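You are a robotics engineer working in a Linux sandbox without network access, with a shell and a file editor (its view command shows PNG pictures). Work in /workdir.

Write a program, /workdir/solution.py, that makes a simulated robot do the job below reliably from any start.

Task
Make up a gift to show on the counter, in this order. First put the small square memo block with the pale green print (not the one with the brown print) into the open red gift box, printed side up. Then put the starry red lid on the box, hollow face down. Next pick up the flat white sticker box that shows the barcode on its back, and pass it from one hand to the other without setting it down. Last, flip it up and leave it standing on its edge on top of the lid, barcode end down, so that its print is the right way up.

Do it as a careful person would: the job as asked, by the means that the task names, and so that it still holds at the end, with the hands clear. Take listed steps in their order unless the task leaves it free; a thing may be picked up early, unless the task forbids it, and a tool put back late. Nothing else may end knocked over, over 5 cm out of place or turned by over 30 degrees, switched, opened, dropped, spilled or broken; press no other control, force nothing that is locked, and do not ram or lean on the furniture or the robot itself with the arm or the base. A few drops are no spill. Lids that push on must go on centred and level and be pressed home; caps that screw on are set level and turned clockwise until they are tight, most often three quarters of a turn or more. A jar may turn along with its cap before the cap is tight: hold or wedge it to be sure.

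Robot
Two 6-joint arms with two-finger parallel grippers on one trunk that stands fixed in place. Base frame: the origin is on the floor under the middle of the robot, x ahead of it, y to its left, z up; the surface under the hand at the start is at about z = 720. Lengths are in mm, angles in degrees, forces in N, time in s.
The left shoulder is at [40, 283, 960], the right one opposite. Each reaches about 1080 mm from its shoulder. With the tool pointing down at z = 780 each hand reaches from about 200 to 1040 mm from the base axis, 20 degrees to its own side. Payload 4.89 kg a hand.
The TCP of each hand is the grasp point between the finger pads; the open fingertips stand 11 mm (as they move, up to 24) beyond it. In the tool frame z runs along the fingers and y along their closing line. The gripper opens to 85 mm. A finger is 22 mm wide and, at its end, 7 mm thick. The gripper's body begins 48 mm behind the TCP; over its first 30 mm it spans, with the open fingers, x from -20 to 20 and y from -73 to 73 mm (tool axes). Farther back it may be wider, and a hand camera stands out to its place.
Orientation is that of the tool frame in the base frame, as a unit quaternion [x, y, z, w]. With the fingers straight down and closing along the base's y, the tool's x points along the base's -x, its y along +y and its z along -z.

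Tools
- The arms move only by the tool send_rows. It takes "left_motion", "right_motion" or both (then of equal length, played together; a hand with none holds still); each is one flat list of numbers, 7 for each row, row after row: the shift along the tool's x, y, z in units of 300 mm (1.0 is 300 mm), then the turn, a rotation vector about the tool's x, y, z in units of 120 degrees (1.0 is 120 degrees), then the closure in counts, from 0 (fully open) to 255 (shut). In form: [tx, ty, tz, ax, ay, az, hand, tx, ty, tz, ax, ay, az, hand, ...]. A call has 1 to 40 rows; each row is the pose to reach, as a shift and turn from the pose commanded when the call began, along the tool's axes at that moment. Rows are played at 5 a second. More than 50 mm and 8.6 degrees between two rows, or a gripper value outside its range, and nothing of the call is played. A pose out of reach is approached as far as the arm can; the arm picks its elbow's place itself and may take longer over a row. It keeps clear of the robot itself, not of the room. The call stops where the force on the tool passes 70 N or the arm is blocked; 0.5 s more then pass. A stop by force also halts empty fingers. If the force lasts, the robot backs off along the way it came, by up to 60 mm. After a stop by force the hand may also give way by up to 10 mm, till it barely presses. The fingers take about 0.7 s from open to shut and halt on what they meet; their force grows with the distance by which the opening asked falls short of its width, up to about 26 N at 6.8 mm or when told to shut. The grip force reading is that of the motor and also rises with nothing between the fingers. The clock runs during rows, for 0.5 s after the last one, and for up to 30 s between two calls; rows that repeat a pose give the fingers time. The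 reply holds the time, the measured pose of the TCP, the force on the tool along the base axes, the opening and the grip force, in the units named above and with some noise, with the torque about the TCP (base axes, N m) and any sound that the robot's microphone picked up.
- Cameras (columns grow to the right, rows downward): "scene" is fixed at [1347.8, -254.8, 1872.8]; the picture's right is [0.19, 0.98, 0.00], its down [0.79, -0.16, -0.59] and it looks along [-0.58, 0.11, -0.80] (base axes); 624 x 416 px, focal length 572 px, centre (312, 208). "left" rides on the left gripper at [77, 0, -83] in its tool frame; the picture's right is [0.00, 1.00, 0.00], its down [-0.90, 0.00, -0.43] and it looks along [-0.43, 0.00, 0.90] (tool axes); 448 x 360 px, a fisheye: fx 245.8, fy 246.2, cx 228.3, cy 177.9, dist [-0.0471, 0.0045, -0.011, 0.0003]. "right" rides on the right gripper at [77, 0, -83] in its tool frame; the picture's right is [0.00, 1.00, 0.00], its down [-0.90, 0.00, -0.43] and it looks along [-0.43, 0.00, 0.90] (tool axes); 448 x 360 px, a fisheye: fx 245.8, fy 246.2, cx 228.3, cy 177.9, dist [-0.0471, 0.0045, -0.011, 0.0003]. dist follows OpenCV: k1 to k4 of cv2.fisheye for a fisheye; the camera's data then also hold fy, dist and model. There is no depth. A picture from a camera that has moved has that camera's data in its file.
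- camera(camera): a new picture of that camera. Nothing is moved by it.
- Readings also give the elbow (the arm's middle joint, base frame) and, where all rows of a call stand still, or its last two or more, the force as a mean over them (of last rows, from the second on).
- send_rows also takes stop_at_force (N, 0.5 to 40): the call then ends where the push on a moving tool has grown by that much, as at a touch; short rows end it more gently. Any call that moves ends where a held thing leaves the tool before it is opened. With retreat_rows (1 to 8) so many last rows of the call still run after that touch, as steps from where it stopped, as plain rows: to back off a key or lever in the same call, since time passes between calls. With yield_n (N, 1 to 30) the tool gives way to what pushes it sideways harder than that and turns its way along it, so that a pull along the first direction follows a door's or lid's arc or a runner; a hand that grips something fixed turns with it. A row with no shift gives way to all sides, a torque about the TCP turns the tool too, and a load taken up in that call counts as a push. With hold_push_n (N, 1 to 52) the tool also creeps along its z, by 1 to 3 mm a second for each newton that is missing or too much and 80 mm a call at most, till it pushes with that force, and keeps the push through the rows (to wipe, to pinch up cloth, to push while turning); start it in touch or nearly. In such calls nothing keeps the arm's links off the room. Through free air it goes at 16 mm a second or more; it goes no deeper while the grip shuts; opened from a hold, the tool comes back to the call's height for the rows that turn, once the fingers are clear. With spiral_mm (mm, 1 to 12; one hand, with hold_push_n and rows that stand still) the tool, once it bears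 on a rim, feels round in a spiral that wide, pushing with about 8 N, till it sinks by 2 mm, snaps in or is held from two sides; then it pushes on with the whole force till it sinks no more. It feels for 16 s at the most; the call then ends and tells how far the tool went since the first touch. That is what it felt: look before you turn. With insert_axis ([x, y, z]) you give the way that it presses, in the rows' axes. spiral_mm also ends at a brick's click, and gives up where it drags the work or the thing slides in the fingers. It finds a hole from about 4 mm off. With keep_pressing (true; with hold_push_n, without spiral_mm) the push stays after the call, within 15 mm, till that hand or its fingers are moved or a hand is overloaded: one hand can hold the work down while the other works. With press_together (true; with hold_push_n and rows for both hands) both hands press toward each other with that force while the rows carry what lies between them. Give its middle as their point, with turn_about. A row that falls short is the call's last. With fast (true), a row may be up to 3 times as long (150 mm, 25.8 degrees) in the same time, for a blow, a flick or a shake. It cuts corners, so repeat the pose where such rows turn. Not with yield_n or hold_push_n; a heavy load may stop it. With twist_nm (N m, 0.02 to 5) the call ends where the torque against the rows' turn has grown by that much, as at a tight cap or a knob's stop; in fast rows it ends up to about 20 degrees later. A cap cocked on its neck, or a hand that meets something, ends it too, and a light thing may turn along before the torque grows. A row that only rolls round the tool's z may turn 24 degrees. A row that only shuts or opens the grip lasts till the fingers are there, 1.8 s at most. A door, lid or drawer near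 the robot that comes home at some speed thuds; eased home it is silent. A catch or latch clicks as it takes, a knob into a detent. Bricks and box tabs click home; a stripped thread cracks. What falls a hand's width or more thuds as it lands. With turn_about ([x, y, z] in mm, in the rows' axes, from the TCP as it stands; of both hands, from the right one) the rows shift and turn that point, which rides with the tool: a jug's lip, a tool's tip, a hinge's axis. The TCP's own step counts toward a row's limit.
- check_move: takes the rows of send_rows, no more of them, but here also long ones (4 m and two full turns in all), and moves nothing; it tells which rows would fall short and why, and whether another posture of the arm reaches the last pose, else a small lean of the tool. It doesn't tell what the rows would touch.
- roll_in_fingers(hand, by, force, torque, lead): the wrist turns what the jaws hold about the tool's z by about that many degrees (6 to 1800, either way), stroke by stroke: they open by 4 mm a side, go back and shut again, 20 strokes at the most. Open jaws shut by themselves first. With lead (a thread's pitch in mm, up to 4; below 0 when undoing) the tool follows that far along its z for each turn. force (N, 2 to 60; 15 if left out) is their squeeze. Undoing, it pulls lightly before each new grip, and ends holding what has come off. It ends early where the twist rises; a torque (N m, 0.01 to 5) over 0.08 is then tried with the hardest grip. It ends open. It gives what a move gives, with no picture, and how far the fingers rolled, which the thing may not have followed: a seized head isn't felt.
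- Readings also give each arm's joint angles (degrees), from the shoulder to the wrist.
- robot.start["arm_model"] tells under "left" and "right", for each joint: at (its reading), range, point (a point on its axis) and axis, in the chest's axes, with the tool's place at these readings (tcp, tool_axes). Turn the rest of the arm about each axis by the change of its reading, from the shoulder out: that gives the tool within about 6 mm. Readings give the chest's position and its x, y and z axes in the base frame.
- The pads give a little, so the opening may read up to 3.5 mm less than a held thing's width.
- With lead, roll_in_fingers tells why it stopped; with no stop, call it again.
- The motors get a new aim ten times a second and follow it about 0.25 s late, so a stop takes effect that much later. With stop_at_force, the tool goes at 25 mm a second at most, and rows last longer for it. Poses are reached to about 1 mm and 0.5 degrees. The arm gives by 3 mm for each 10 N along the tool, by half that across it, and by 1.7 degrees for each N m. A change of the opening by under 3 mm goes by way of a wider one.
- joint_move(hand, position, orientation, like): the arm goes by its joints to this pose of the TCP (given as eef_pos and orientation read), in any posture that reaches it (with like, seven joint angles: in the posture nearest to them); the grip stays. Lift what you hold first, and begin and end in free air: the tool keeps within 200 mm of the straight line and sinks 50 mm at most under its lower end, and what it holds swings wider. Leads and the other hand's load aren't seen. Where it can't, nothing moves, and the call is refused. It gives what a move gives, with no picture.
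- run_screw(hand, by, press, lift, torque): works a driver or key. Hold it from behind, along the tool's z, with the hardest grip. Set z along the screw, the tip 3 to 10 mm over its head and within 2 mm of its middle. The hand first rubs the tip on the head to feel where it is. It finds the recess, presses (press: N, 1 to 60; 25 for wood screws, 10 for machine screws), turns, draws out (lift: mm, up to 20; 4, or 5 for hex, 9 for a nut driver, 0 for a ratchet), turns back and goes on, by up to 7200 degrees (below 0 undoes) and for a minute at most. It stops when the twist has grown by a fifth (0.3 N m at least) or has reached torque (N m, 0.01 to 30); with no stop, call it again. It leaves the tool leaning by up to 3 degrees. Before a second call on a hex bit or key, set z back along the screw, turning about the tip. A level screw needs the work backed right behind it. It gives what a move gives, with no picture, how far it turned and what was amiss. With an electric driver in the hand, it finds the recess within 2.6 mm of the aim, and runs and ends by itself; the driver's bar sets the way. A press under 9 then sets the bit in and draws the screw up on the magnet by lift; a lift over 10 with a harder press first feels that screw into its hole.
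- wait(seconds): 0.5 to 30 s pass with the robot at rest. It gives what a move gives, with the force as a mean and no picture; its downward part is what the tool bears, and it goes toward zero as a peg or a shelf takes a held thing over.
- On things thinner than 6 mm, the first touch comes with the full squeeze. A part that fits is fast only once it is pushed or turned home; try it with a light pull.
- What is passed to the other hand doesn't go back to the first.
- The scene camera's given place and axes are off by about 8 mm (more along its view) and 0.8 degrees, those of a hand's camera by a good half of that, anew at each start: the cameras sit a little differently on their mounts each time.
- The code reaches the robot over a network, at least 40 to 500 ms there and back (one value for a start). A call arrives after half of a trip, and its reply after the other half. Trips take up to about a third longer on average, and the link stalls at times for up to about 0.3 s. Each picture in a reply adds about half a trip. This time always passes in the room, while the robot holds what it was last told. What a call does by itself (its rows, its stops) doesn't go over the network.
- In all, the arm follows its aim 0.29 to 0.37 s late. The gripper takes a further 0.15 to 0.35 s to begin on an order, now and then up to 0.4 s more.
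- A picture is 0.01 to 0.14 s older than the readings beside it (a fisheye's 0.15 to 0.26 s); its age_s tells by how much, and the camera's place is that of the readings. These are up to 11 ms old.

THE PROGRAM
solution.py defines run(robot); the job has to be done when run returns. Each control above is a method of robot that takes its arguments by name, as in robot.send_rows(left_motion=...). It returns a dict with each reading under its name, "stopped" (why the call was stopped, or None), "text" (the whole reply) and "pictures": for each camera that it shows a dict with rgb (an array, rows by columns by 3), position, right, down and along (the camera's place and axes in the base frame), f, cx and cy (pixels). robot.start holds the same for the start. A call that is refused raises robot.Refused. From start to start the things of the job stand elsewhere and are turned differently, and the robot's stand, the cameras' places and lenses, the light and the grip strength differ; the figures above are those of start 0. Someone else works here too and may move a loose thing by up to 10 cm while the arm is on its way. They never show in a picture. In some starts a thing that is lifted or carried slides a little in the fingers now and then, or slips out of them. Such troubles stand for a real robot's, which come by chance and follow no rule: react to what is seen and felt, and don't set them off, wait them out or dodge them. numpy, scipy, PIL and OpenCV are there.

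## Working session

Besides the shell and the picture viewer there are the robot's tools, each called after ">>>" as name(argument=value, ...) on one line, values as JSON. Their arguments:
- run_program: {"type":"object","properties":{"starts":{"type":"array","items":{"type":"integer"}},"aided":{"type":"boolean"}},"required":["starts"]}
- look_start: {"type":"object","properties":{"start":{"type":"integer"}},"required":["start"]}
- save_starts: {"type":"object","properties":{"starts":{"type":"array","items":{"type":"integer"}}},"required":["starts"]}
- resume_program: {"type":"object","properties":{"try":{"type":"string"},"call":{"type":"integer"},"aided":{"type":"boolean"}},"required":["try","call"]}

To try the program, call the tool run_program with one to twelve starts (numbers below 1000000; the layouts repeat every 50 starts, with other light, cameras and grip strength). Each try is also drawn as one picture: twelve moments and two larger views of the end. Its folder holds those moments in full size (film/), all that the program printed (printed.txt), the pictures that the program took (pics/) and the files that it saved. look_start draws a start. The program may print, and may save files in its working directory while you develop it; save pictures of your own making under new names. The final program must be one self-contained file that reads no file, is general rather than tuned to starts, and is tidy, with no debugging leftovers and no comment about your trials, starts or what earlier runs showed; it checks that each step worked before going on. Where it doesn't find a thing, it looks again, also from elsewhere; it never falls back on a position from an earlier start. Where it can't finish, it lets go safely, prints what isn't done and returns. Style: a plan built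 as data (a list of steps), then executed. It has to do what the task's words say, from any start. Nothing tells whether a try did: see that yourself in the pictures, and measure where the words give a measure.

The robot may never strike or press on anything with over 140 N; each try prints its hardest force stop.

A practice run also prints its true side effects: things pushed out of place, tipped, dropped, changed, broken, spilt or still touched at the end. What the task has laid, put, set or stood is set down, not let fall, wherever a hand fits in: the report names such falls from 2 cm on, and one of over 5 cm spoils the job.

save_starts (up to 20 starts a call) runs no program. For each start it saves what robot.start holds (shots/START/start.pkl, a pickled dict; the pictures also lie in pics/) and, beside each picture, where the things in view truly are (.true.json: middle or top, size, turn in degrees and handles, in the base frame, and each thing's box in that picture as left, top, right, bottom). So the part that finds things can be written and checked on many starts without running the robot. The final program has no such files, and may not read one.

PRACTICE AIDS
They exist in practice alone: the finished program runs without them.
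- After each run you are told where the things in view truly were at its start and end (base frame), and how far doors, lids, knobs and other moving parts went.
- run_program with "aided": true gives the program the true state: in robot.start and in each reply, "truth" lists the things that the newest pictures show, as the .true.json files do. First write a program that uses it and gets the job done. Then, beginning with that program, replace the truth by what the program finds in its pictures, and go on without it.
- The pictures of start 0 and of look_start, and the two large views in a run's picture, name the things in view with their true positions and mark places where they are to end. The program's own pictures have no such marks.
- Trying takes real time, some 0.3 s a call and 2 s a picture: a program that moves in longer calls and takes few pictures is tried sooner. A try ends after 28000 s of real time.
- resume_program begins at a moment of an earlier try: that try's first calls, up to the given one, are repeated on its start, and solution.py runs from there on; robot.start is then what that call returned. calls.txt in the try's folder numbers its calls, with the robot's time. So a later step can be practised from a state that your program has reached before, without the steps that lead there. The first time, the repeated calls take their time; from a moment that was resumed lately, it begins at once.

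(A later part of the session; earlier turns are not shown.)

```bash
cd /workdir; ls; ls runs | tail -20; grep -E "seek_memo|squares|travel" runs/031_start*/log.txt | cut -c1-220 | head -120
```

```text
dev
pics
runs
shots
solution.py
src
start0
029_start36
029_start37
029_start38
029_start39
030_start40
030_start41
030_start42
030_start43
030_start44
030_start45
030_start46
030_start47
030_start48
030_start49
031_start14
031_start29
031_start41
031_start44
031_start46
031_start6
runs/031_start14/log.txt:  35.8 #34 r81 squares [[[1026.0, -213.4, 731.0] h17.1 z[0.0, 0.0, 1.0]],[[1126.0, -279.1, 731.0] h3.7 z[0.0, 0.0, 1.0]]]
runs/031_start14/log.txt:  53.4 #37 r104 travel  right [[968.2, -192.4, 843.2] h160.0 z[0.66, -0.24, -0.71]] 85.00 -> None
runs/031_start14/log.txt:  60.4 #41 r117 travel  right [[420.0, -470.0, 1080.0] h180.0 z[0.0, 0.0, -1.0]] 85.00 -> None
runs/031_start14/log.txt:  60.4 #41 r117 seek_memo_closely  [left,right,left,right,left,right] -> [[1026.0, -213.4, 731.0] h17.1 z[0.0, 0.0, 1.0]]
runs/031_start29/log.txt:  41.7 #34 r91 squares [[[1007.2, 132.7, 731.0] h-0.2 z[0.0, 0.0, 1.0]],[[1127.4, -179.7, 731.0] h4.1 z[0.0, 0.0, 1.0]]]
runs/031_start29/log.txt:  58.0 #36 r111 travel  left [[945.6, 132.7, 843.2] h180.0 z[0.71, 0.0, -0.71]] 85.00 -> None
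runs/031_start29/log.txt:  64.6 #40 r122 travel  left [[420.0, 470.0, 1080.0] h180.0 z[0.0, 0.0, -1.0]] 85.00 -> None
runs/031_start29/log.txt:  64.6 #40 r122 seek_memo_closely  [left,right,left,right,left,right] -> [[1007.2, 132.7, 731.0] h-0.2 z[0.0, 0.0, 1.0]]
runs/031_start41/log.txt:  41.4 #34 r95 squares [[[673.7, -9.4, 731.0] h28.1 z[0.0, 0.0, 1.0]],[[1027.2, -180.4, 731.0] h4.3 z[0.0, 0.0, 1.0]]]
runs/031_start41/log.txt:  57.9 #36 r116 travel  right [[645.4, 39.6, 845.8] h-60.0 z[0.09, -0.15, -0.98]] 85.00 -> None
runs/031_start41/log.txt:  64.5 #40 r127 travel  right [[420.0, -470.0, 1080.0] h180.0 z[0.0, 0.0, -1.0]] 85.00 -> None
runs/031_start41/log.txt:  64.5 #40 r127 seek_memo_closely  [left,right,left,right,left,right] -> [[673.7, -9.4, 731.0] h28.1 z[0.0, 0.0, 1.0]]
runs/031_start44/log.txt:  53.1 #34 r108 squares [[[998.2, 73.7, 731.0] h51.1 z[0.0, 0.0, 1.0]],[[1126.0, -229.8, 731.0] h4.2 z[0.0, 0.0, 1.0]]]
runs/031_start44/log.txt:  73.2 #37 r134 travel  left [[911.3, 42.0, 819.5] h20.0 z[0.47, 0.17, -0.87]] 85.00 -> None
runs/031_start44/log.txt:  82.2 #41 r148 travel  left [[420.0, 470.0, 1080.0] h180.0 z[0.0, 0.0, -1.0]] 85.00 -> None
runs/031_start44/log.txt: 134.7 #45 r227 travel  right [[1068.1, -208.7, 843.2] h160.0 z[0.66, -0.24, -0.71]] 85.00 -> None
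runs/031_start44/log.txt: 188.2 #50 r312 travel  right [[420.0, -470.0, 1080.0] h180.0 z[0.0, 0.0, -1.0]] 85.00 -> None
runs/031_start44/log.txt: 197.5 #53 r331 travel  right [[905.8, 73.7, 819.5] h-0.0 z[0.5, -0.0, -0.87]] 85.00 -> None
runs/031_start44/log.txt: 206.9 #57 r349 travel  right [[420.0, -470.0, 1080.0] h180.0 z[0.0, 0.0, -1.0]] 85.00 -> None
runs/031_start44/log.txt: 206.9 #57 r349 seek_memo_closely  [left,right,left,right,left,right] -> [[998.2, 73.7, 731.0] h51.1 z[0.0, 0.0, 1.0]]
runs/031_start46/log.txt:  44.9 #34 r99 squares [[[692.0, -165.3, 731.0] h35.2 z[0.0, 0.0, 1.0]],[[1077.6, -230.2, 731.0] h4.3 z[0.0, 0.0, 1.0]]]
runs/031_start46/log.txt:  60.9 #36 r119 travel  right [[682.1, -109.6, 845.8] h-80.0 z[0.03, -0.17, -0.98]] 85.00 -> None
runs/031_start46/log.txt:  67.4 #40 r130 travel  right [[420.0, -470.0, 1080.0] h180.0 z[0.0, 0.0, -1.0]] 85.00 -> None
runs/031_start46/log.txt:  67.4 #40 r130 seek_memo_closely  [left,right,left,right,left,right] -> [[692.0, -165.3, 731.0] h35.2 z[0.0, 0.0, 1.0]]
runs/031_start6/log.txt:  36.6 #34 r83 squares [[[789.2, 191.9, 731.0] h61.8 z[0.0, 0.0, 1.0]],[[1028.0, -180.0, 731.0] h4.3 z[0.0, 0.0, 1.0]]]
runs/031_start6/log.txt:  51.7 #36 r103 travel  left [[779.4, 136.2, 845.8] h80.0 z[0.03, 0.17, -0.98]] 85.00 -> None
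runs/031_start6/log.txt:  57.7 #40 r115 travel  left [[420.0, 470.0, 1080.0] h180.0 z[0.0, 0.0, -1.0]] 85.00 -> None
runs/031_start6/log.txt:  57.7 #40 r115 seek_memo_closely  [left,right,left,right,left,right] -> [[789.2, 191.9, 731.0] h61.8 z[0.0, 0.0, 1.0]]
```

```bash
cd /workdir; wc -l src/*.py; cat dev/build.sh
```

```text
   265 src/p1_geometry.py
   341 src/p2_vision.py
   175 src/p3_scene.py
   123 src/p4_arms.py
   146 src/p5_work.py
   310 src/p6_moves.py
   361 src/p7_worker.py
   564 src/p8_steps.py
  2285 total
#!/bin/bash
# usage: build.sh [extra files]; with none, the final program (LOG lines stripped)
cd /workdir
if [ $# -eq 0 ]; then cat src/p*.py | grep -vE '^ *LOG\(' > solution.py; else cat src/p*.py "$@" > solution.py; fi
python -c "import ast;ast.parse(open('solution.py').read())"; wc -l solution.py

## 12:45 UTC
Final build = dev/final_029.py (= solution.py). Run 029 unaided on 30-39: all ended, no side effects, lid z 772, sticker z 856.
Printed troubles: 30 memo not in hand; 31, 37 missed memo; 34 touch on way (box moved 8 mm); 38 sticker not where it was; 39 memo left tool.
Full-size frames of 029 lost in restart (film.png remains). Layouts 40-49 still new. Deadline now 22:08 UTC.
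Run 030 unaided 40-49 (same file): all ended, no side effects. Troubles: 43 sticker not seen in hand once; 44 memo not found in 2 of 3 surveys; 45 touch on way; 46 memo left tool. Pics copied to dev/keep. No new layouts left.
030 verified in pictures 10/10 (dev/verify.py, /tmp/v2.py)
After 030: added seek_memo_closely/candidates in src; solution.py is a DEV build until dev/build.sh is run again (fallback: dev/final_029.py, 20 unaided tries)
```

```bash
cd /workdir; cut -c1-240 runs/031_start44/log.txt | tail -50; ls runs/031_start44 runs/031_start44/pics
```

```text
   0.0 #0 r0 ===== find the things on the counter 
   5.5 #4 r10    truth left memo block [999.0, 74.0, 731.0] 141.0 0; ift box lid [685.0, -431.0, 730.0] -82.0 0; ed gift box [696.0, 63.0, 750.0] 10.0 0; sticker box [691.0, 230.0, 729.0] -90.0 90
   5.5 #5 r12    truth right memo block [999.0, 74.0, 731.0] 141.0 0; ift box lid [685.0, -431.0, 730.0] -82.0 0; ed gift box [696.0, 63.0, 750.0] 10.0 0; sticker box [691.0, 230.0, 729.0] -90.0 90
   5.5 #6 r14    truth scene memo block [999.0, 74.0, 731.0] 141.0 0; ift box lid [685.0, -431.0, 730.0] -82.0 0; ed gift box [696.0, 63.0, 750.0] 10.0 0; sticker box [691.0, 230.0, 729.0] -90.0 90
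  12.6 #9 r23    truth left memo block [999.0, 74.0, 731.0] 141.0 0; ift box lid [685.0, -431.0, 730.0] -82.0 0; ed gift box [696.0, 63.0, 750.0] 10.0 0; sticker box [691.0, 230.0, 729.0] -90.0 90
  12.6 #10 r26    truth right memo block [999.0, 74.0, 731.0] 141.0 0; ift box lid [685.0, -431.0, 730.0] -82.0 0; ed gift box [696.0, 63.0, 750.0] 10.0 0; sticker box [691.0, 230.0, 729.0] -90.0 90
  12.6 #11 r28    truth scene memo block [999.0, 74.0, 731.0] 141.0 0; ift box lid [685.0, -431.0, 730.0] -82.0 0; ed gift box [696.0, 63.0, 750.0] 10.0 0; sticker box [691.0, 230.0, 729.0] -90.0 90
  19.5 #14 r36    truth left memo block [999.0, 74.0, 731.0] 141.0 0; ift box lid [685.0, -431.0, 730.0] -82.0 0; ed gift box [696.0, 63.0, 750.0] 10.0 0; sticker box [691.0, 230.0, 729.0] -90.0 90
  19.5 #15 r39    truth right memo block [999.0, 74.0, 731.0] 141.0 0; ift box lid [685.0, -431.0, 730.0] -82.0 0; ed gift box [696.0, 63.0, 750.0] 10.0 0; sticker box [691.0, 230.0, 729.0] -90.0 90
  19.5 #16 r41    truth scene memo block [999.0, 74.0, 731.0] 141.0 0; ift box lid [685.0, -431.0, 730.0] -82.0 0; ed gift box [696.0, 63.0, 750.0] 10.0 0; sticker box [691.0, 230.0, 729.0] -90.0 90
  26.9 #19 r52    truth left memo block [999.0, 74.0, 731.0] 141.0 0; ift box lid [685.0, -431.0, 730.0] -82.0 0; ed gift box [696.0, 63.0, 750.0] 10.0 0; sticker box [691.0, 230.0, 729.0] -90.0 90
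  26.9 #20 r55    truth right memo block [999.0, 74.0, 731.0] 141.0 0; ift box lid [685.0, -431.0, 730.0] -82.0 0; ed gift box [696.0, 63.0, 750.0] 10.0 0; sticker box [691.0, 230.0, 729.0] -90.0 90
  26.9 #21 r57    truth scene memo block [999.0, 74.0, 731.0] 141.0 0; ift box lid [685.0, -431.0, 730.0] -82.0 0; ed gift box [696.0, 63.0, 750.0] 10.0 0; sticker box [691.0, 230.0, 729.0] -90.0 90
  36.2 #24 r69    truth left memo block [999.0, 74.0, 731.0] 141.0 0; ift box lid [685.0, -431.0, 730.0] -82.0 0; ed gift box [696.0, 63.0, 750.0] 10.0 0; sticker box [691.0, 230.0, 729.0] -90.0 90
  36.2 #25 r72    truth right memo block [999.0, 74.0, 731.0] 141.0 0; ift box lid [685.0, -431.0, 730.0] -82.0 0; ed gift box [696.0, 63.0, 750.0] 10.0 0; sticker box [691.0, 230.0, 729.0] -90.0 90
  36.2 #26 r73    truth scene memo block [999.0, 74.0, 731.0] 141.0 0; ift box lid [685.0, -431.0, 730.0] -82.0 0; ed gift box [696.0, 63.0, 750.0] 10.0 0; sticker box [691.0, 230.0, 729.0] -90.0 90
  43.7 #29 r84    truth left memo block [999.0, 74.0, 731.0] 141.0 0; ift box lid [685.0, -431.0, 730.0] -82.0 0; ed gift box [696.0, 63.0, 750.0] 10.0 0; sticker box [691.0, 230.0, 729.0] -90.0 90
  43.7 #30 r86    truth right memo block [999.0, 74.0, 731.0] 141.0 0; ift box lid [685.0, -431.0, 730.0] -82.0 0; ed gift box [696.0, 63.0, 750.0] 10.0 0; sticker box [691.0, 230.0, 729.0] -90.0 90
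  43.7 #31 r88    truth scene memo block [999.0, 74.0, 731.0] 141.0 0; ift box lid [685.0, -431.0, 730.0] -82.0 0; ed gift box [696.0, 63.0, 750.0] 10.0 0; sticker box [691.0, 230.0, 729.0] -90.0 90
  53.1 #34 r99    truth scene memo block [999.0, 74.0, 731.0] 141.0 0; ift box lid [685.0, -431.0, 730.0] -82.0 0; ed gift box [696.0, 63.0, 750.0] 10.0 0; sticker box [691.0, 230.0, 729.0] -90.0 90
  53.1 #34 r107 survey read memo False
  53.1 #34 r108 squares [[[998.2, 73.7, 731.0] h51.1 z[0.0, 0.0, 1.0]],[[1126.0, -229.8, 731.0] h4.2 z[0.0, 0.0, 1.0]]]
  53.1 #35 r122 route left 0.00 44 1.06
  73.2 #37 r134 travel  left [[911.3, 42.0, 819.5] h20.0 z[0.47, 0.17, -0.87]] 85.00 -> None
  74.7 #39 r138    truth left memo block [999.0, 74.0, 731.0] 141.0 0; ift box lid [685.0, -431.0, 730.0] -82.0 0; ed gift box [696.0, 63.0, 750.0] 10.0 0; sticker box [691.0, 230.0, 729.0] -90.0 90; memo block [1128.0, -230.0, 731.0] -86.0
  74.7 #40 r139 route left 0.00 44 1.28
  82.2 #41 r148 travel  left [[420.0, 470.0, 1080.0] h180.0 z[0.0, 0.0, -1.0]] 85.00 -> None
  82.2 #42 r151 route right 16.49 70 21.28
 134.7 #45 r227 travel  right [[1068.1, -208.7, 843.2] h160.0 z[0.66, -0.24, -0.71]] 85.00 -> None
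 136.2 #47 r231    truth right memo block [999.0, 74.0, 731.0] 141.0 0; ift box lid [685.0, -431.0, 730.0] -82.0 0; ed gift box [696.0, 63.0, 750.0] 10.0 0; sticker box [691.0, 230.0, 729.0] -90.0 90; memo block [1128.0, -230.0, 731.0] -86.
 136.2 #48 r234 route right 16.14 70 21.23
 188.2 #50 r312 travel  right [[420.0, -470.0, 1080.0] h180.0 z[0.0, 0.0, -1.0]] 85.00 -> None
 188.2 #51 r314 route right 0.00 49 0.86
 197.5 #53 r331 travel  right [[905.8, 73.7, 819.5] h-0.0 z[0.5, -0.0, -0.87]] 85.00 -> None
 199.0 #55 r335    truth right memo block [999.0, 74.0, 731.0] 141.0 0; ift box lid [685.0, -431.0, 730.0] -82.0 0; ed gift box [696.0, 63.0, 750.0] 10.0 0; sticker box [691.0, 230.0, 729.0] -90.0 90
 199.0 #56 r337 route right 0.00 48 0.71
 206.9 #57 r349 travel  right [[420.0, -470.0, 1080.0] h180.0 z[0.0, 0.0, -1.0]] 85.00 -> None
 206.9 #57 r349 seek_memo_closely  [left,right,left,right,left,right] -> [[998.2, 73.7, 731.0] h51.1 z[0.0, 0.0, 1.0]]
 206.9 #57 r349 scene camera set() 0.9234737 [fit(s=0.96,f=36,n=96),fit(s=1.00,f=36,n=106),fit(s=1.00,f=40,n=88),fit(s=1.00,f=22,n=44)]
 206.9 #57 r350 ===== take the hands away {lid:[[684.8, -431.6, 730.0] h98.1 z[0.0, 0.0, 1.0]],gift box:[[695.2, 62.9, 750.0] h9.8 z[0.0, 0.0, 1.0]],sticker box:[[690.0, 229.7, 729.0] h0.1 z[0.0, 0.0, 1.0]],memo block:[[998.5, 73.5, 731.0] 
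 206.9 #57 r350 find_lost  -> None
runs/031_start44:
calls.txt
film
film.png
log.txt
pics
pics.pkl
printed.txt
rows.txt
scene.pkl
solution.py

runs/031_start44/pics:
000_left.json
000_left.png
000_right.json
000_right.png
000_scene.json
000_scene.png
005_left.json
005_left.png
006_right.json
006_right.png
007_scene.json
007_scene.png
011_left.json
011_left.png
012_right.json
012_right.png
013_scene.json
013_scene.png
016_left.json
016_left.png
018_right.json
018_right.png
019_scene.json
019_scene.png
023_left.json
023_left.png
024_right.json
024_right.png
025_scene.json
025_scene.png
029_left.json
029_left.png
030_right.json
030_right.png
031_scene.json
031_scene.png
035_left.json
035_left.png
036_right.json
036_right.png
037_scene.json
037_scene.png
041_scene.json
041_scene.png
048_left.json
048_left.png
060_right.json
060_right.png
071_right.json
071_right.png
```

```bash
cd /workdir; cat src/p7_worker.py
```

```text
# -------------------------------------------------------------------------- the worker

WARY = 28.0
TIGHTEST_ROUTE = 40.0
LAST_STRETCH = 9
DRAG_FOLLOW = 0.95
# A thing's width between the fingers, and the opening asked for; the sticker box dents easily.
GRIP = {MEMO: (70.0, 58.0), STICKER: (18.0, 14.4)}


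class Worker:
    """Keeps track of the things and brings the hands to them.

    `loads` gives, for each hand that holds something, its name and its pose in the tool's frame.
    `lost` names the things that have to be sought before the work goes on. `receiver` is the
    hand to which the sticker box has been passed.
    """

    def __init__(self, robot):
        self.arms = Arms(robot)
        self.scene = None
        self.loads = {}
        self.lost = set()
        self.surveys = 0
        self.memo_laid = False
        self.box_nudged = False
        self.lid_home = False
        self.receiver = None

    # What the hands hold.

    def holder(self, name):
        return next((hand for hand, (held, _) in self.loads.items() if held == name), None)

    def load_pose(self, hand):
        return self.arms.tool(hand) @ self.loads[hand][1]

    def tool_for(self, hand, T):
        """The tool's pose that has the hand's load at T."""
        return T @ inverse(self.loads[hand][1])

    def load_balls(self, hand, tools):
        name, seat = self.loads[hand]
        return moved_balls(tools @ seat, thing_balls(name))

    def obstacle(self, hand):
        """The balls of an arm and of what it holds."""
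        loads = [self.load_balls(hand, self.arms.tool(hand))] if hand in self.loads else []
        return np.concatenate([self.arms.balls(hand), *loads])

    def take(self, hand, name, T):
        self.loads[hand] = name, inverse(self.arms.tool(hand)) @ T
        self.scene.things.pop(name, None)

    def hold_on(self, name):
        """The present hold on a thing."""
        return Holds.of(name, [{hand: (inverse(seat), self.arms.opening(hand))
                                for hand, (held, seat) in self.loads.items() if held == name}])

    def across(self, lid):
        """The lid's axis that runs from the right hand to the left."""
        span = (place(self.arms.tool("left")) - place(self.arms.tool("right"))) @ lid[:3, :3]
        return lid[:3, :3] @ np.round(unit(span * [1, 1, 0]))

    def squeezing(self):
        """Whether the lid is still between the hands."""
        left, right = (self.load_pose(hand) for hand in HANDS)
        push = (self.arms.force("left") - self.arms.force("right")) / 2
        return abs((place(left) - place(right)) @ self.across(left)) < 4 and push @ self.across(left) > 4

    def gripping(self, hand, name):
        if name == LID:
            return self.squeezing()
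        width, asked = GRIP[name]
        return asked + 1.2 < self.arms.opening(hand) < width + 3.5

    def check_grip(self, hand):
        name = self.loads[hand][0]
        if not self.gripping(hand, name):
            raise Trouble(f"the {name} is not in the {hand} hand")

    def grasp(self, hand, name, T):
        self.arms.grip(hand, GRIP[name][1])
        self.arms.stay([hand], 2)
        if not self.gripping(hand, name):
            raise Trouble(f"the {hand} hand missed the {name}")
        self.take(hand, name, T)

    # Moving.

    def tightness(self, hand, route, opening):
        """The strain on each part of the arm and its load (columns) at each pose of a route (rows)."""
        balls = body_balls(hand, joints(hand, route), np.full(len(route), opening))
        own = [self.scene.misgiving(hand, route), folding(balls)]
        if hand in self.loads:
            load = self.load_balls(hand, route)
            own.append(strain_of(room_between(load, balls[:, LONG_LINKS])))
            balls = np.concatenate([balls, load], axis=1)
        parts, beside = balls[:, :, None], self.obstacle(OTHER[hand])
        around = self.scene.crowding(parts, wary=WARY) + strain_of(room_between(parts, beside, WARY))
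        return np.column_stack([*own, around])

    def freest_routes(self, hand, goal, opening):
        """Yields routes to the goal, the best first, each with its tightness and its worst part.

        What is tight at either end anyway is not held against the stretch next to that end.
        """
        def effort(swing, by_joints, route):
            if hand not in self.loads:
                return swing
            middles = carried(inverse(self.scene.edge), place(route @ self.loads[hand][1]))
            return swing + by_joints + 2 * (middles[:, 0].min() < 5) + middles[:, 2].max() / 100

        waiting = [(effort(*option), option[-1], None) for option in routes(hand, self.arms.tool(hand), goal)]
        while waiting:
            cost, route, rating = waiting.pop(np.argmin([option[0] for option in waiting]))
            if rating:
                yield route, *rating
                continue
            route = np.concatenate([route[:1], paced({hand: route}, 18, 4)[hand]])
            strain = self.tightness(hand, route, opening)
            near = np.arange(len(route))[:, None] <= LAST_STRETCH
            excess = np.maximum(strain - np.maximum(strain[0] * near, strain[-1] * near[::-1]), 0).max(axis=1)
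            if excess.max() < TIGHTEST_ROUTE:
                waiting.append((cost + 2 * excess.max() + 3 * excess.mean(), route, (strain.max(axis=1), excess.max())))

    def travel(self, hand, goal, opening=None):
        """Takes the hand to the goal by the freest of several routes, slowly where it is tight."""
        arms, options = self.arms, self.freest_routes(hand, goal, max(self.arms.opening(hand), opening or 0))
        choice = next((option for option in islice(options, 8) if arms.can_follow(hand, option[0])), None)
        if choice is None:
            self.scene.shunned[hand].append(goal)
            raise Trouble(f"no free way for the {hand} hand")
        route, tightness, worst = choice
        LOG("route", hand, worst, len(route), tightness.max())
        longest = 25 if hand in self.loads else 42
        strides = np.clip(42 / (1 + 1.5 * np.sqrt(ndimage.maximum_filter1d(tightness, 5))), 6, longest)
        guard = {"stop_at_force": 8} if worst > TIGHTEST_ROUTE / 5 else {}
        if opening is not None:
            arms.asked[hand] = opening
        # Rows count from where a call begins, so a tight end gets a call of its own.
        apart_end = len(route) > 2 * LAST_STRETCH and tightness[-LAST_STRETCH:].max() > 0.1
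        for part in (slice(1 - LAST_STRETCH), slice(-LAST_STRETCH, None)) if apart_end else (slice(None),):
            if arms.follow(hand, route[part], strides[part], **guard):
                raise Trouble(f"the {hand} arm met something on its way")
        distance, angle = apart(arms.tool(hand), goal)
        if distance > 12 or angle > 3:
            raise Trouble(f"the {hand} hand fell short")
        if hand in self.loads:
            self.check_grip(hand)

    def is_parked(self, hand):
        return max(apart(self.arms.tool(hand), PARKED[hand])) < 15

    def park(self, *hands):
        for hand in hands:
            if not self.is_parked(hand):
                self.travel(hand, PARKED[hand], JAW)

    def feel_way(self, goals):
        """A slow straight move that should meet nothing; at a touch it goes back."""
        starts = {hand: self.arms.tool(hand) for hand in goals}
        if self.arms.move(goals, 5.0, 2.0, stop_at_force=5):
            self.arms.move_off(starts, 15)
            raise Trouble("a hand met something on its way")

    def touch_down(self, hand, goal, early):
        """Goes down until the hand or its load bears, at most `early` above the goal."""
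        arms, start = self.arms, self.arms.tool(hand)
        touched = (arms.move({hand: shifted(goal, 7 * Z)}, 5.0, 2.0, stop_at_force=4)
                   or arms.move({hand: shifted(goal, -9 * Z)}, 1.5, 1.0, stop_at_force=3))
        if not touched or place(arms.tool(hand))[2] > place(goal)[2] + early:
            arms.move({hand: start}, 15)
            raise Trouble(f"the {hand} hand found no footing where it was expected")

    def withdraw(self, hand, distance=70.0):
        """Draws an empty hand out of where it is, along its fingers or upward."""
        arms, start = self.arms, self.arms.tool(hand)
        ways = [unit(a * Z - b * start[:3, 2]) * distance for a, b in ((0, 1), (1, 1), (1, 0))]
        paths = np.array([shifted(start, np.outer(np.linspace(0.1, 1, 10), way)) for way in ways])
        strains = self.scene.strain(hand, paths, arms.opening(hand), beside=self.obstacle(OTHER[hand]))
        arms.move_off({hand: paths[strains.sum(axis=1).argmin(), -1]}, 12)

    # Looking.

    def look(self, cameras):
        return self.arms.look(cameras, [self.load_balls(hand, self.arms.tool(hand)) for hand in self.loads])

    def survey_views(self):
        """The hands' pictures from high up, from other places at each call, and the clearest overview."""
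        arms, views, overviews = self.arms, [], []
        offset = turn(Z, 130 * self.surveys) @ [35, 0, 20] * min(self.surveys, 1)
        self.surveys += 1
        arms.asked = dict.fromkeys(HANDS, JAW)
        arms.move({hand: pose([*place(arms.tool(hand))[:2], 1100], arms.tool(hand)[:3, :3]) for hand in HANDS})
        stations = [{hand: pose(m * np.add(position, offset), turn(Z, m[1] * yaw) @ turn(Y, -lean) @ DOWN)
                     for hand, m in MIRROR.items()} for *position, yaw, lean in SURVEY]
        for goals in [*stations, PARKED]:
            paths = {hand: path_by_joints(hand, arms.tool(hand), goals[hand], FINE) for hand in HANDS}
            arms.play(paced(paths, 42, 7.5))
            *close, overview = self.look(["scene"] if goals is PARKED else CAMERAS)
            views += close
            overviews.append(overview)
        grid = plan_grid(AREA, COUNTER, 20.0)
        return views, max(overviews, key=lambda view: view.read(view.clear, view.project(grid)).mean())

    def go_look(self, hand, T, distance=290.0):
        """Brings the hand's camera to where it faces the broad side of a thing at T."""
        axes = np.array([turn(Z, yaw) @ turn(Y, -lean) @ DOWN
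                         for yaw, lean in product(range(0, 360, 20), (-30, -10, 10, 30, 45))])
        sight = axes @ unit(np.array([-0.2, 0, 1]))
        tools = pose(place(T) - distance * sight - axes @ CAMERA, axes)
        beside = self.obstacle(OTHER[hand])
        rays = place(T) - np.linspace(0.2, 1, 12)[:, None] * distance * sight[:, None]
        hidden = room_between(with_radii(rays, 25.0), self.arms.balls(OTHER[hand])) < 0
        swing = np.abs(joints(hand, tools) - joints(hand, self.arms.tool(hand))).max(axis=-1)
        faults = 4 * (1 - np.abs(sight @ T[:3, 2])) + 3 * hidden + swing / 150
        self.travel(hand, tools[np.argmin(self.scene.strain(hand, tools, JAW, beside=beside, wary=WARY) + faults)], JAW)

    def locate(self, name, views, anywhere=False):
        """Updates the thing's pose from these pictures; tells whether they show it."""
        things, before = self.scene.things, self.scene.things[name]
        others = {other: T for other, T in things.items() if other != name and other not in self.lost}
        if name == MEMO and in_box(before, things[BOX]):
            views = [view.past_walls(things[BOX]) for view in views]
        if anywhere:
            T = search(views, name, beds_after_fall(name, others), others)
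        elif name not in self.lost and (fit := fit_thing(views, name, before, freedom(before, FLAT))).sure:
            T = fit.pose
        else:
            T = search(views, name, [bed_under(name, before)], others)
        if T is None:
            return False
        if name == MEMO and in_box(T, things[BOX]):
            T = shifted(T, (COUNTER + FLOOR - carried(T, LATTICE * SIZE[MEMO])[:, 2].min()) * Z)
        things[name] = T
        self.lost.discard(name)
        return True

    def notice_moves(self, views):
        for name, T in list(self.scene.things.items()):
            if judge(views, name, T).refuted:
                self.locate(name, views)

    def miss(self, name):
        self.lost.add(name)
        raise Trouble(f"the {name} is not where it was")

    def glance(self, name, hands):
        """Looks at a thing again; tells whether it is still about where it was."""
        before, views = self.scene.things[name], self.look([*hands, "scene"])
        seen = self.locate(name, views[:-1])
        self.notice_moves(views)
        if not seen and not self.locate(name, views):
            self.miss(name)
        distance, angle = apart(before, self.scene.things[name])
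        return distance < 8 and angle < 5

    def confirm(self, name, hands):
        """Makes sure from close by that a thing has stayed in its place."""
        if judge(self.look(hands), name, self.scene.things[name]).refuted:
            self.miss(name)

    def find_lost(self):
        """Seeks what is lost, first near where it was, then all over the counter."""
        free = [hand for hand in HANDS if hand not in self.loads]
        for name in list(self.lost):
            views = []
            self.park(*free)
            for hand in free:
                self.go_look(hand, self.scene.things[name], 380)
                views += self.look([hand])
                self.park(hand)
            views += self.look(["scene"])
            self.notice_moves(views)
            if self.locate(name, views):
                continue
            if not self.loads:
                views += self.survey_views()[0]
            if not self.locate(name, views, anywhere=True):
                raise Trouble(f"the {name} is not found")

    def follow_sticker(self, hand):
        """Measures, with the free hand's camera, how the sticker box has slid between the fingers."""
        pinch = pose(place(inverse(self.loads[hand][1])))
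        views = self.arms.look([OTHER[hand], "scene"])
        guesses = self.load_pose(hand) @ pinch @ pose(axes=turn(Z, np.arange(-24, 25, 12))) @ inverse(pinch)
        fit = max((fit_thing(views, STICKER, T, FLAT * 0.4, (12, 6, 3, 2)) for T in guesses),
                  key=lambda fit: fit.support)
        LOG("follow", err(fit.pose, self.load_pose(hand)), fit)
        if not fit.sure and not judge(views[:1], STICKER, fit.pose).sure:
            raise Trouble("the sticker box is not seen in the hand")
        self.take(hand, STICKER, fit.pose)

    # Handling that several steps share.

    def slide(self, move):
        """Draws a thing over the counter with the fingertips pressed on its top."""
        arms, name, things = self.arms, move.holds.name, self.scene.things
        (hand, (grip, opening)), = move.holds.way(move.index).items()
        self.park(OTHER[hand])
        self.travel(hand, backed(things[name] @ grip, HOVER), opening)
        if not self.glance(name, [hand]):
            return
        arms.move({hand: shifted(things[name] @ grip, 25 * Z)}, 20)
        self.touch_down(hand, things[name] @ grip, 8)
        self.confirm(name, [hand])
        way = (place(move.target) - place(things[name])) * [1, 1, 0]
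        arms.move({hand: shifted(arms.tool(hand), way / DRAG_FOLLOW)}, 5, hold_push_n=5)
        things[name] = shifted(things[name], way)
        arms.move_off({hand: shifted(arms.tool(hand), 20 * Z)}, 8)
        arms.move({hand: backed(arms.tool(hand), HOVER - 20)}, 25)
        self.glance(name, [hand])

    def best_place(self, hand, places, faults, opening):
        name, seat = self.loads[hand]
        holds = Holds.of(name, [{hand: (inverse(seat), opening)}])
        table = holds.lifting_strain(self.scene, places) + self.scene.snugness(name, places) + faults
        return best_moves(table, "put", holds, places)[0]

    def let_go(self, hand, at, opening):
        self.check_grip(hand)
        self.scene.things[self.loads.pop(hand)[0]] = at
        self.arms.grip(hand, opening)
        self.withdraw(hand, 95)

    def put_down(self, hand, target):
        """Carries the load to a place on the counter and leaves it there."""
        self.travel(hand, self.tool_for(hand, shifted(target, 50 * Z)))
        self.touch_down(hand, self.tool_for(hand, target), 20)
        self.let_go(hand, target, JAW if hand == self.holder(MEMO) else PINCH_OPENING)

    def put_aside(self, hand):
        """Sets the load down on the open counter."""
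        name = self.loads[hand][0]
        spots, opening = (free_spots(self.scene, name, RESTS), JAW) if name == MEMO else (
            spots_at_edge(self.scene), PINCH_OPENING)
        faults = np.linalg.norm(place(spots) - place(self.load_pose(hand)), axis=-1) / 500 + 1 - spots[:, 2, 2]
        self.put_down(hand, easiest([self.best_place(hand, spots, faults, opening)], f"set the {name} down").target)

    def drop_load(self, hand):
        """Notes that the load has left the hand."""
        name, T = self.loads[hand][0], self.load_pose(hand)
        del self.loads[hand]
        if self.holder(name) is None:
            self.scene.things[name] = on_counter(name, T)
            self.lost.add(name)

    def recover(self):
        """After trouble: notes what has slipped away, and gets empty hands into the open."""
        arms = self.arms
        for hand in [hand for hand, (name, _) in self.loads.items() if not self.gripping(hand, name)]:
            self.drop_load(hand)
        for hand in HANDS:
            if not self.is_parked(hand):
                self.scene.shunned[hand].append(arms.tool(hand))
            if hand not in self.loads and place(arms.tool(hand))[2] < 1000:
                arms.grip(hand, min(JAW, arms.opening(hand) + 20))
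                self.withdraw(hand)
```

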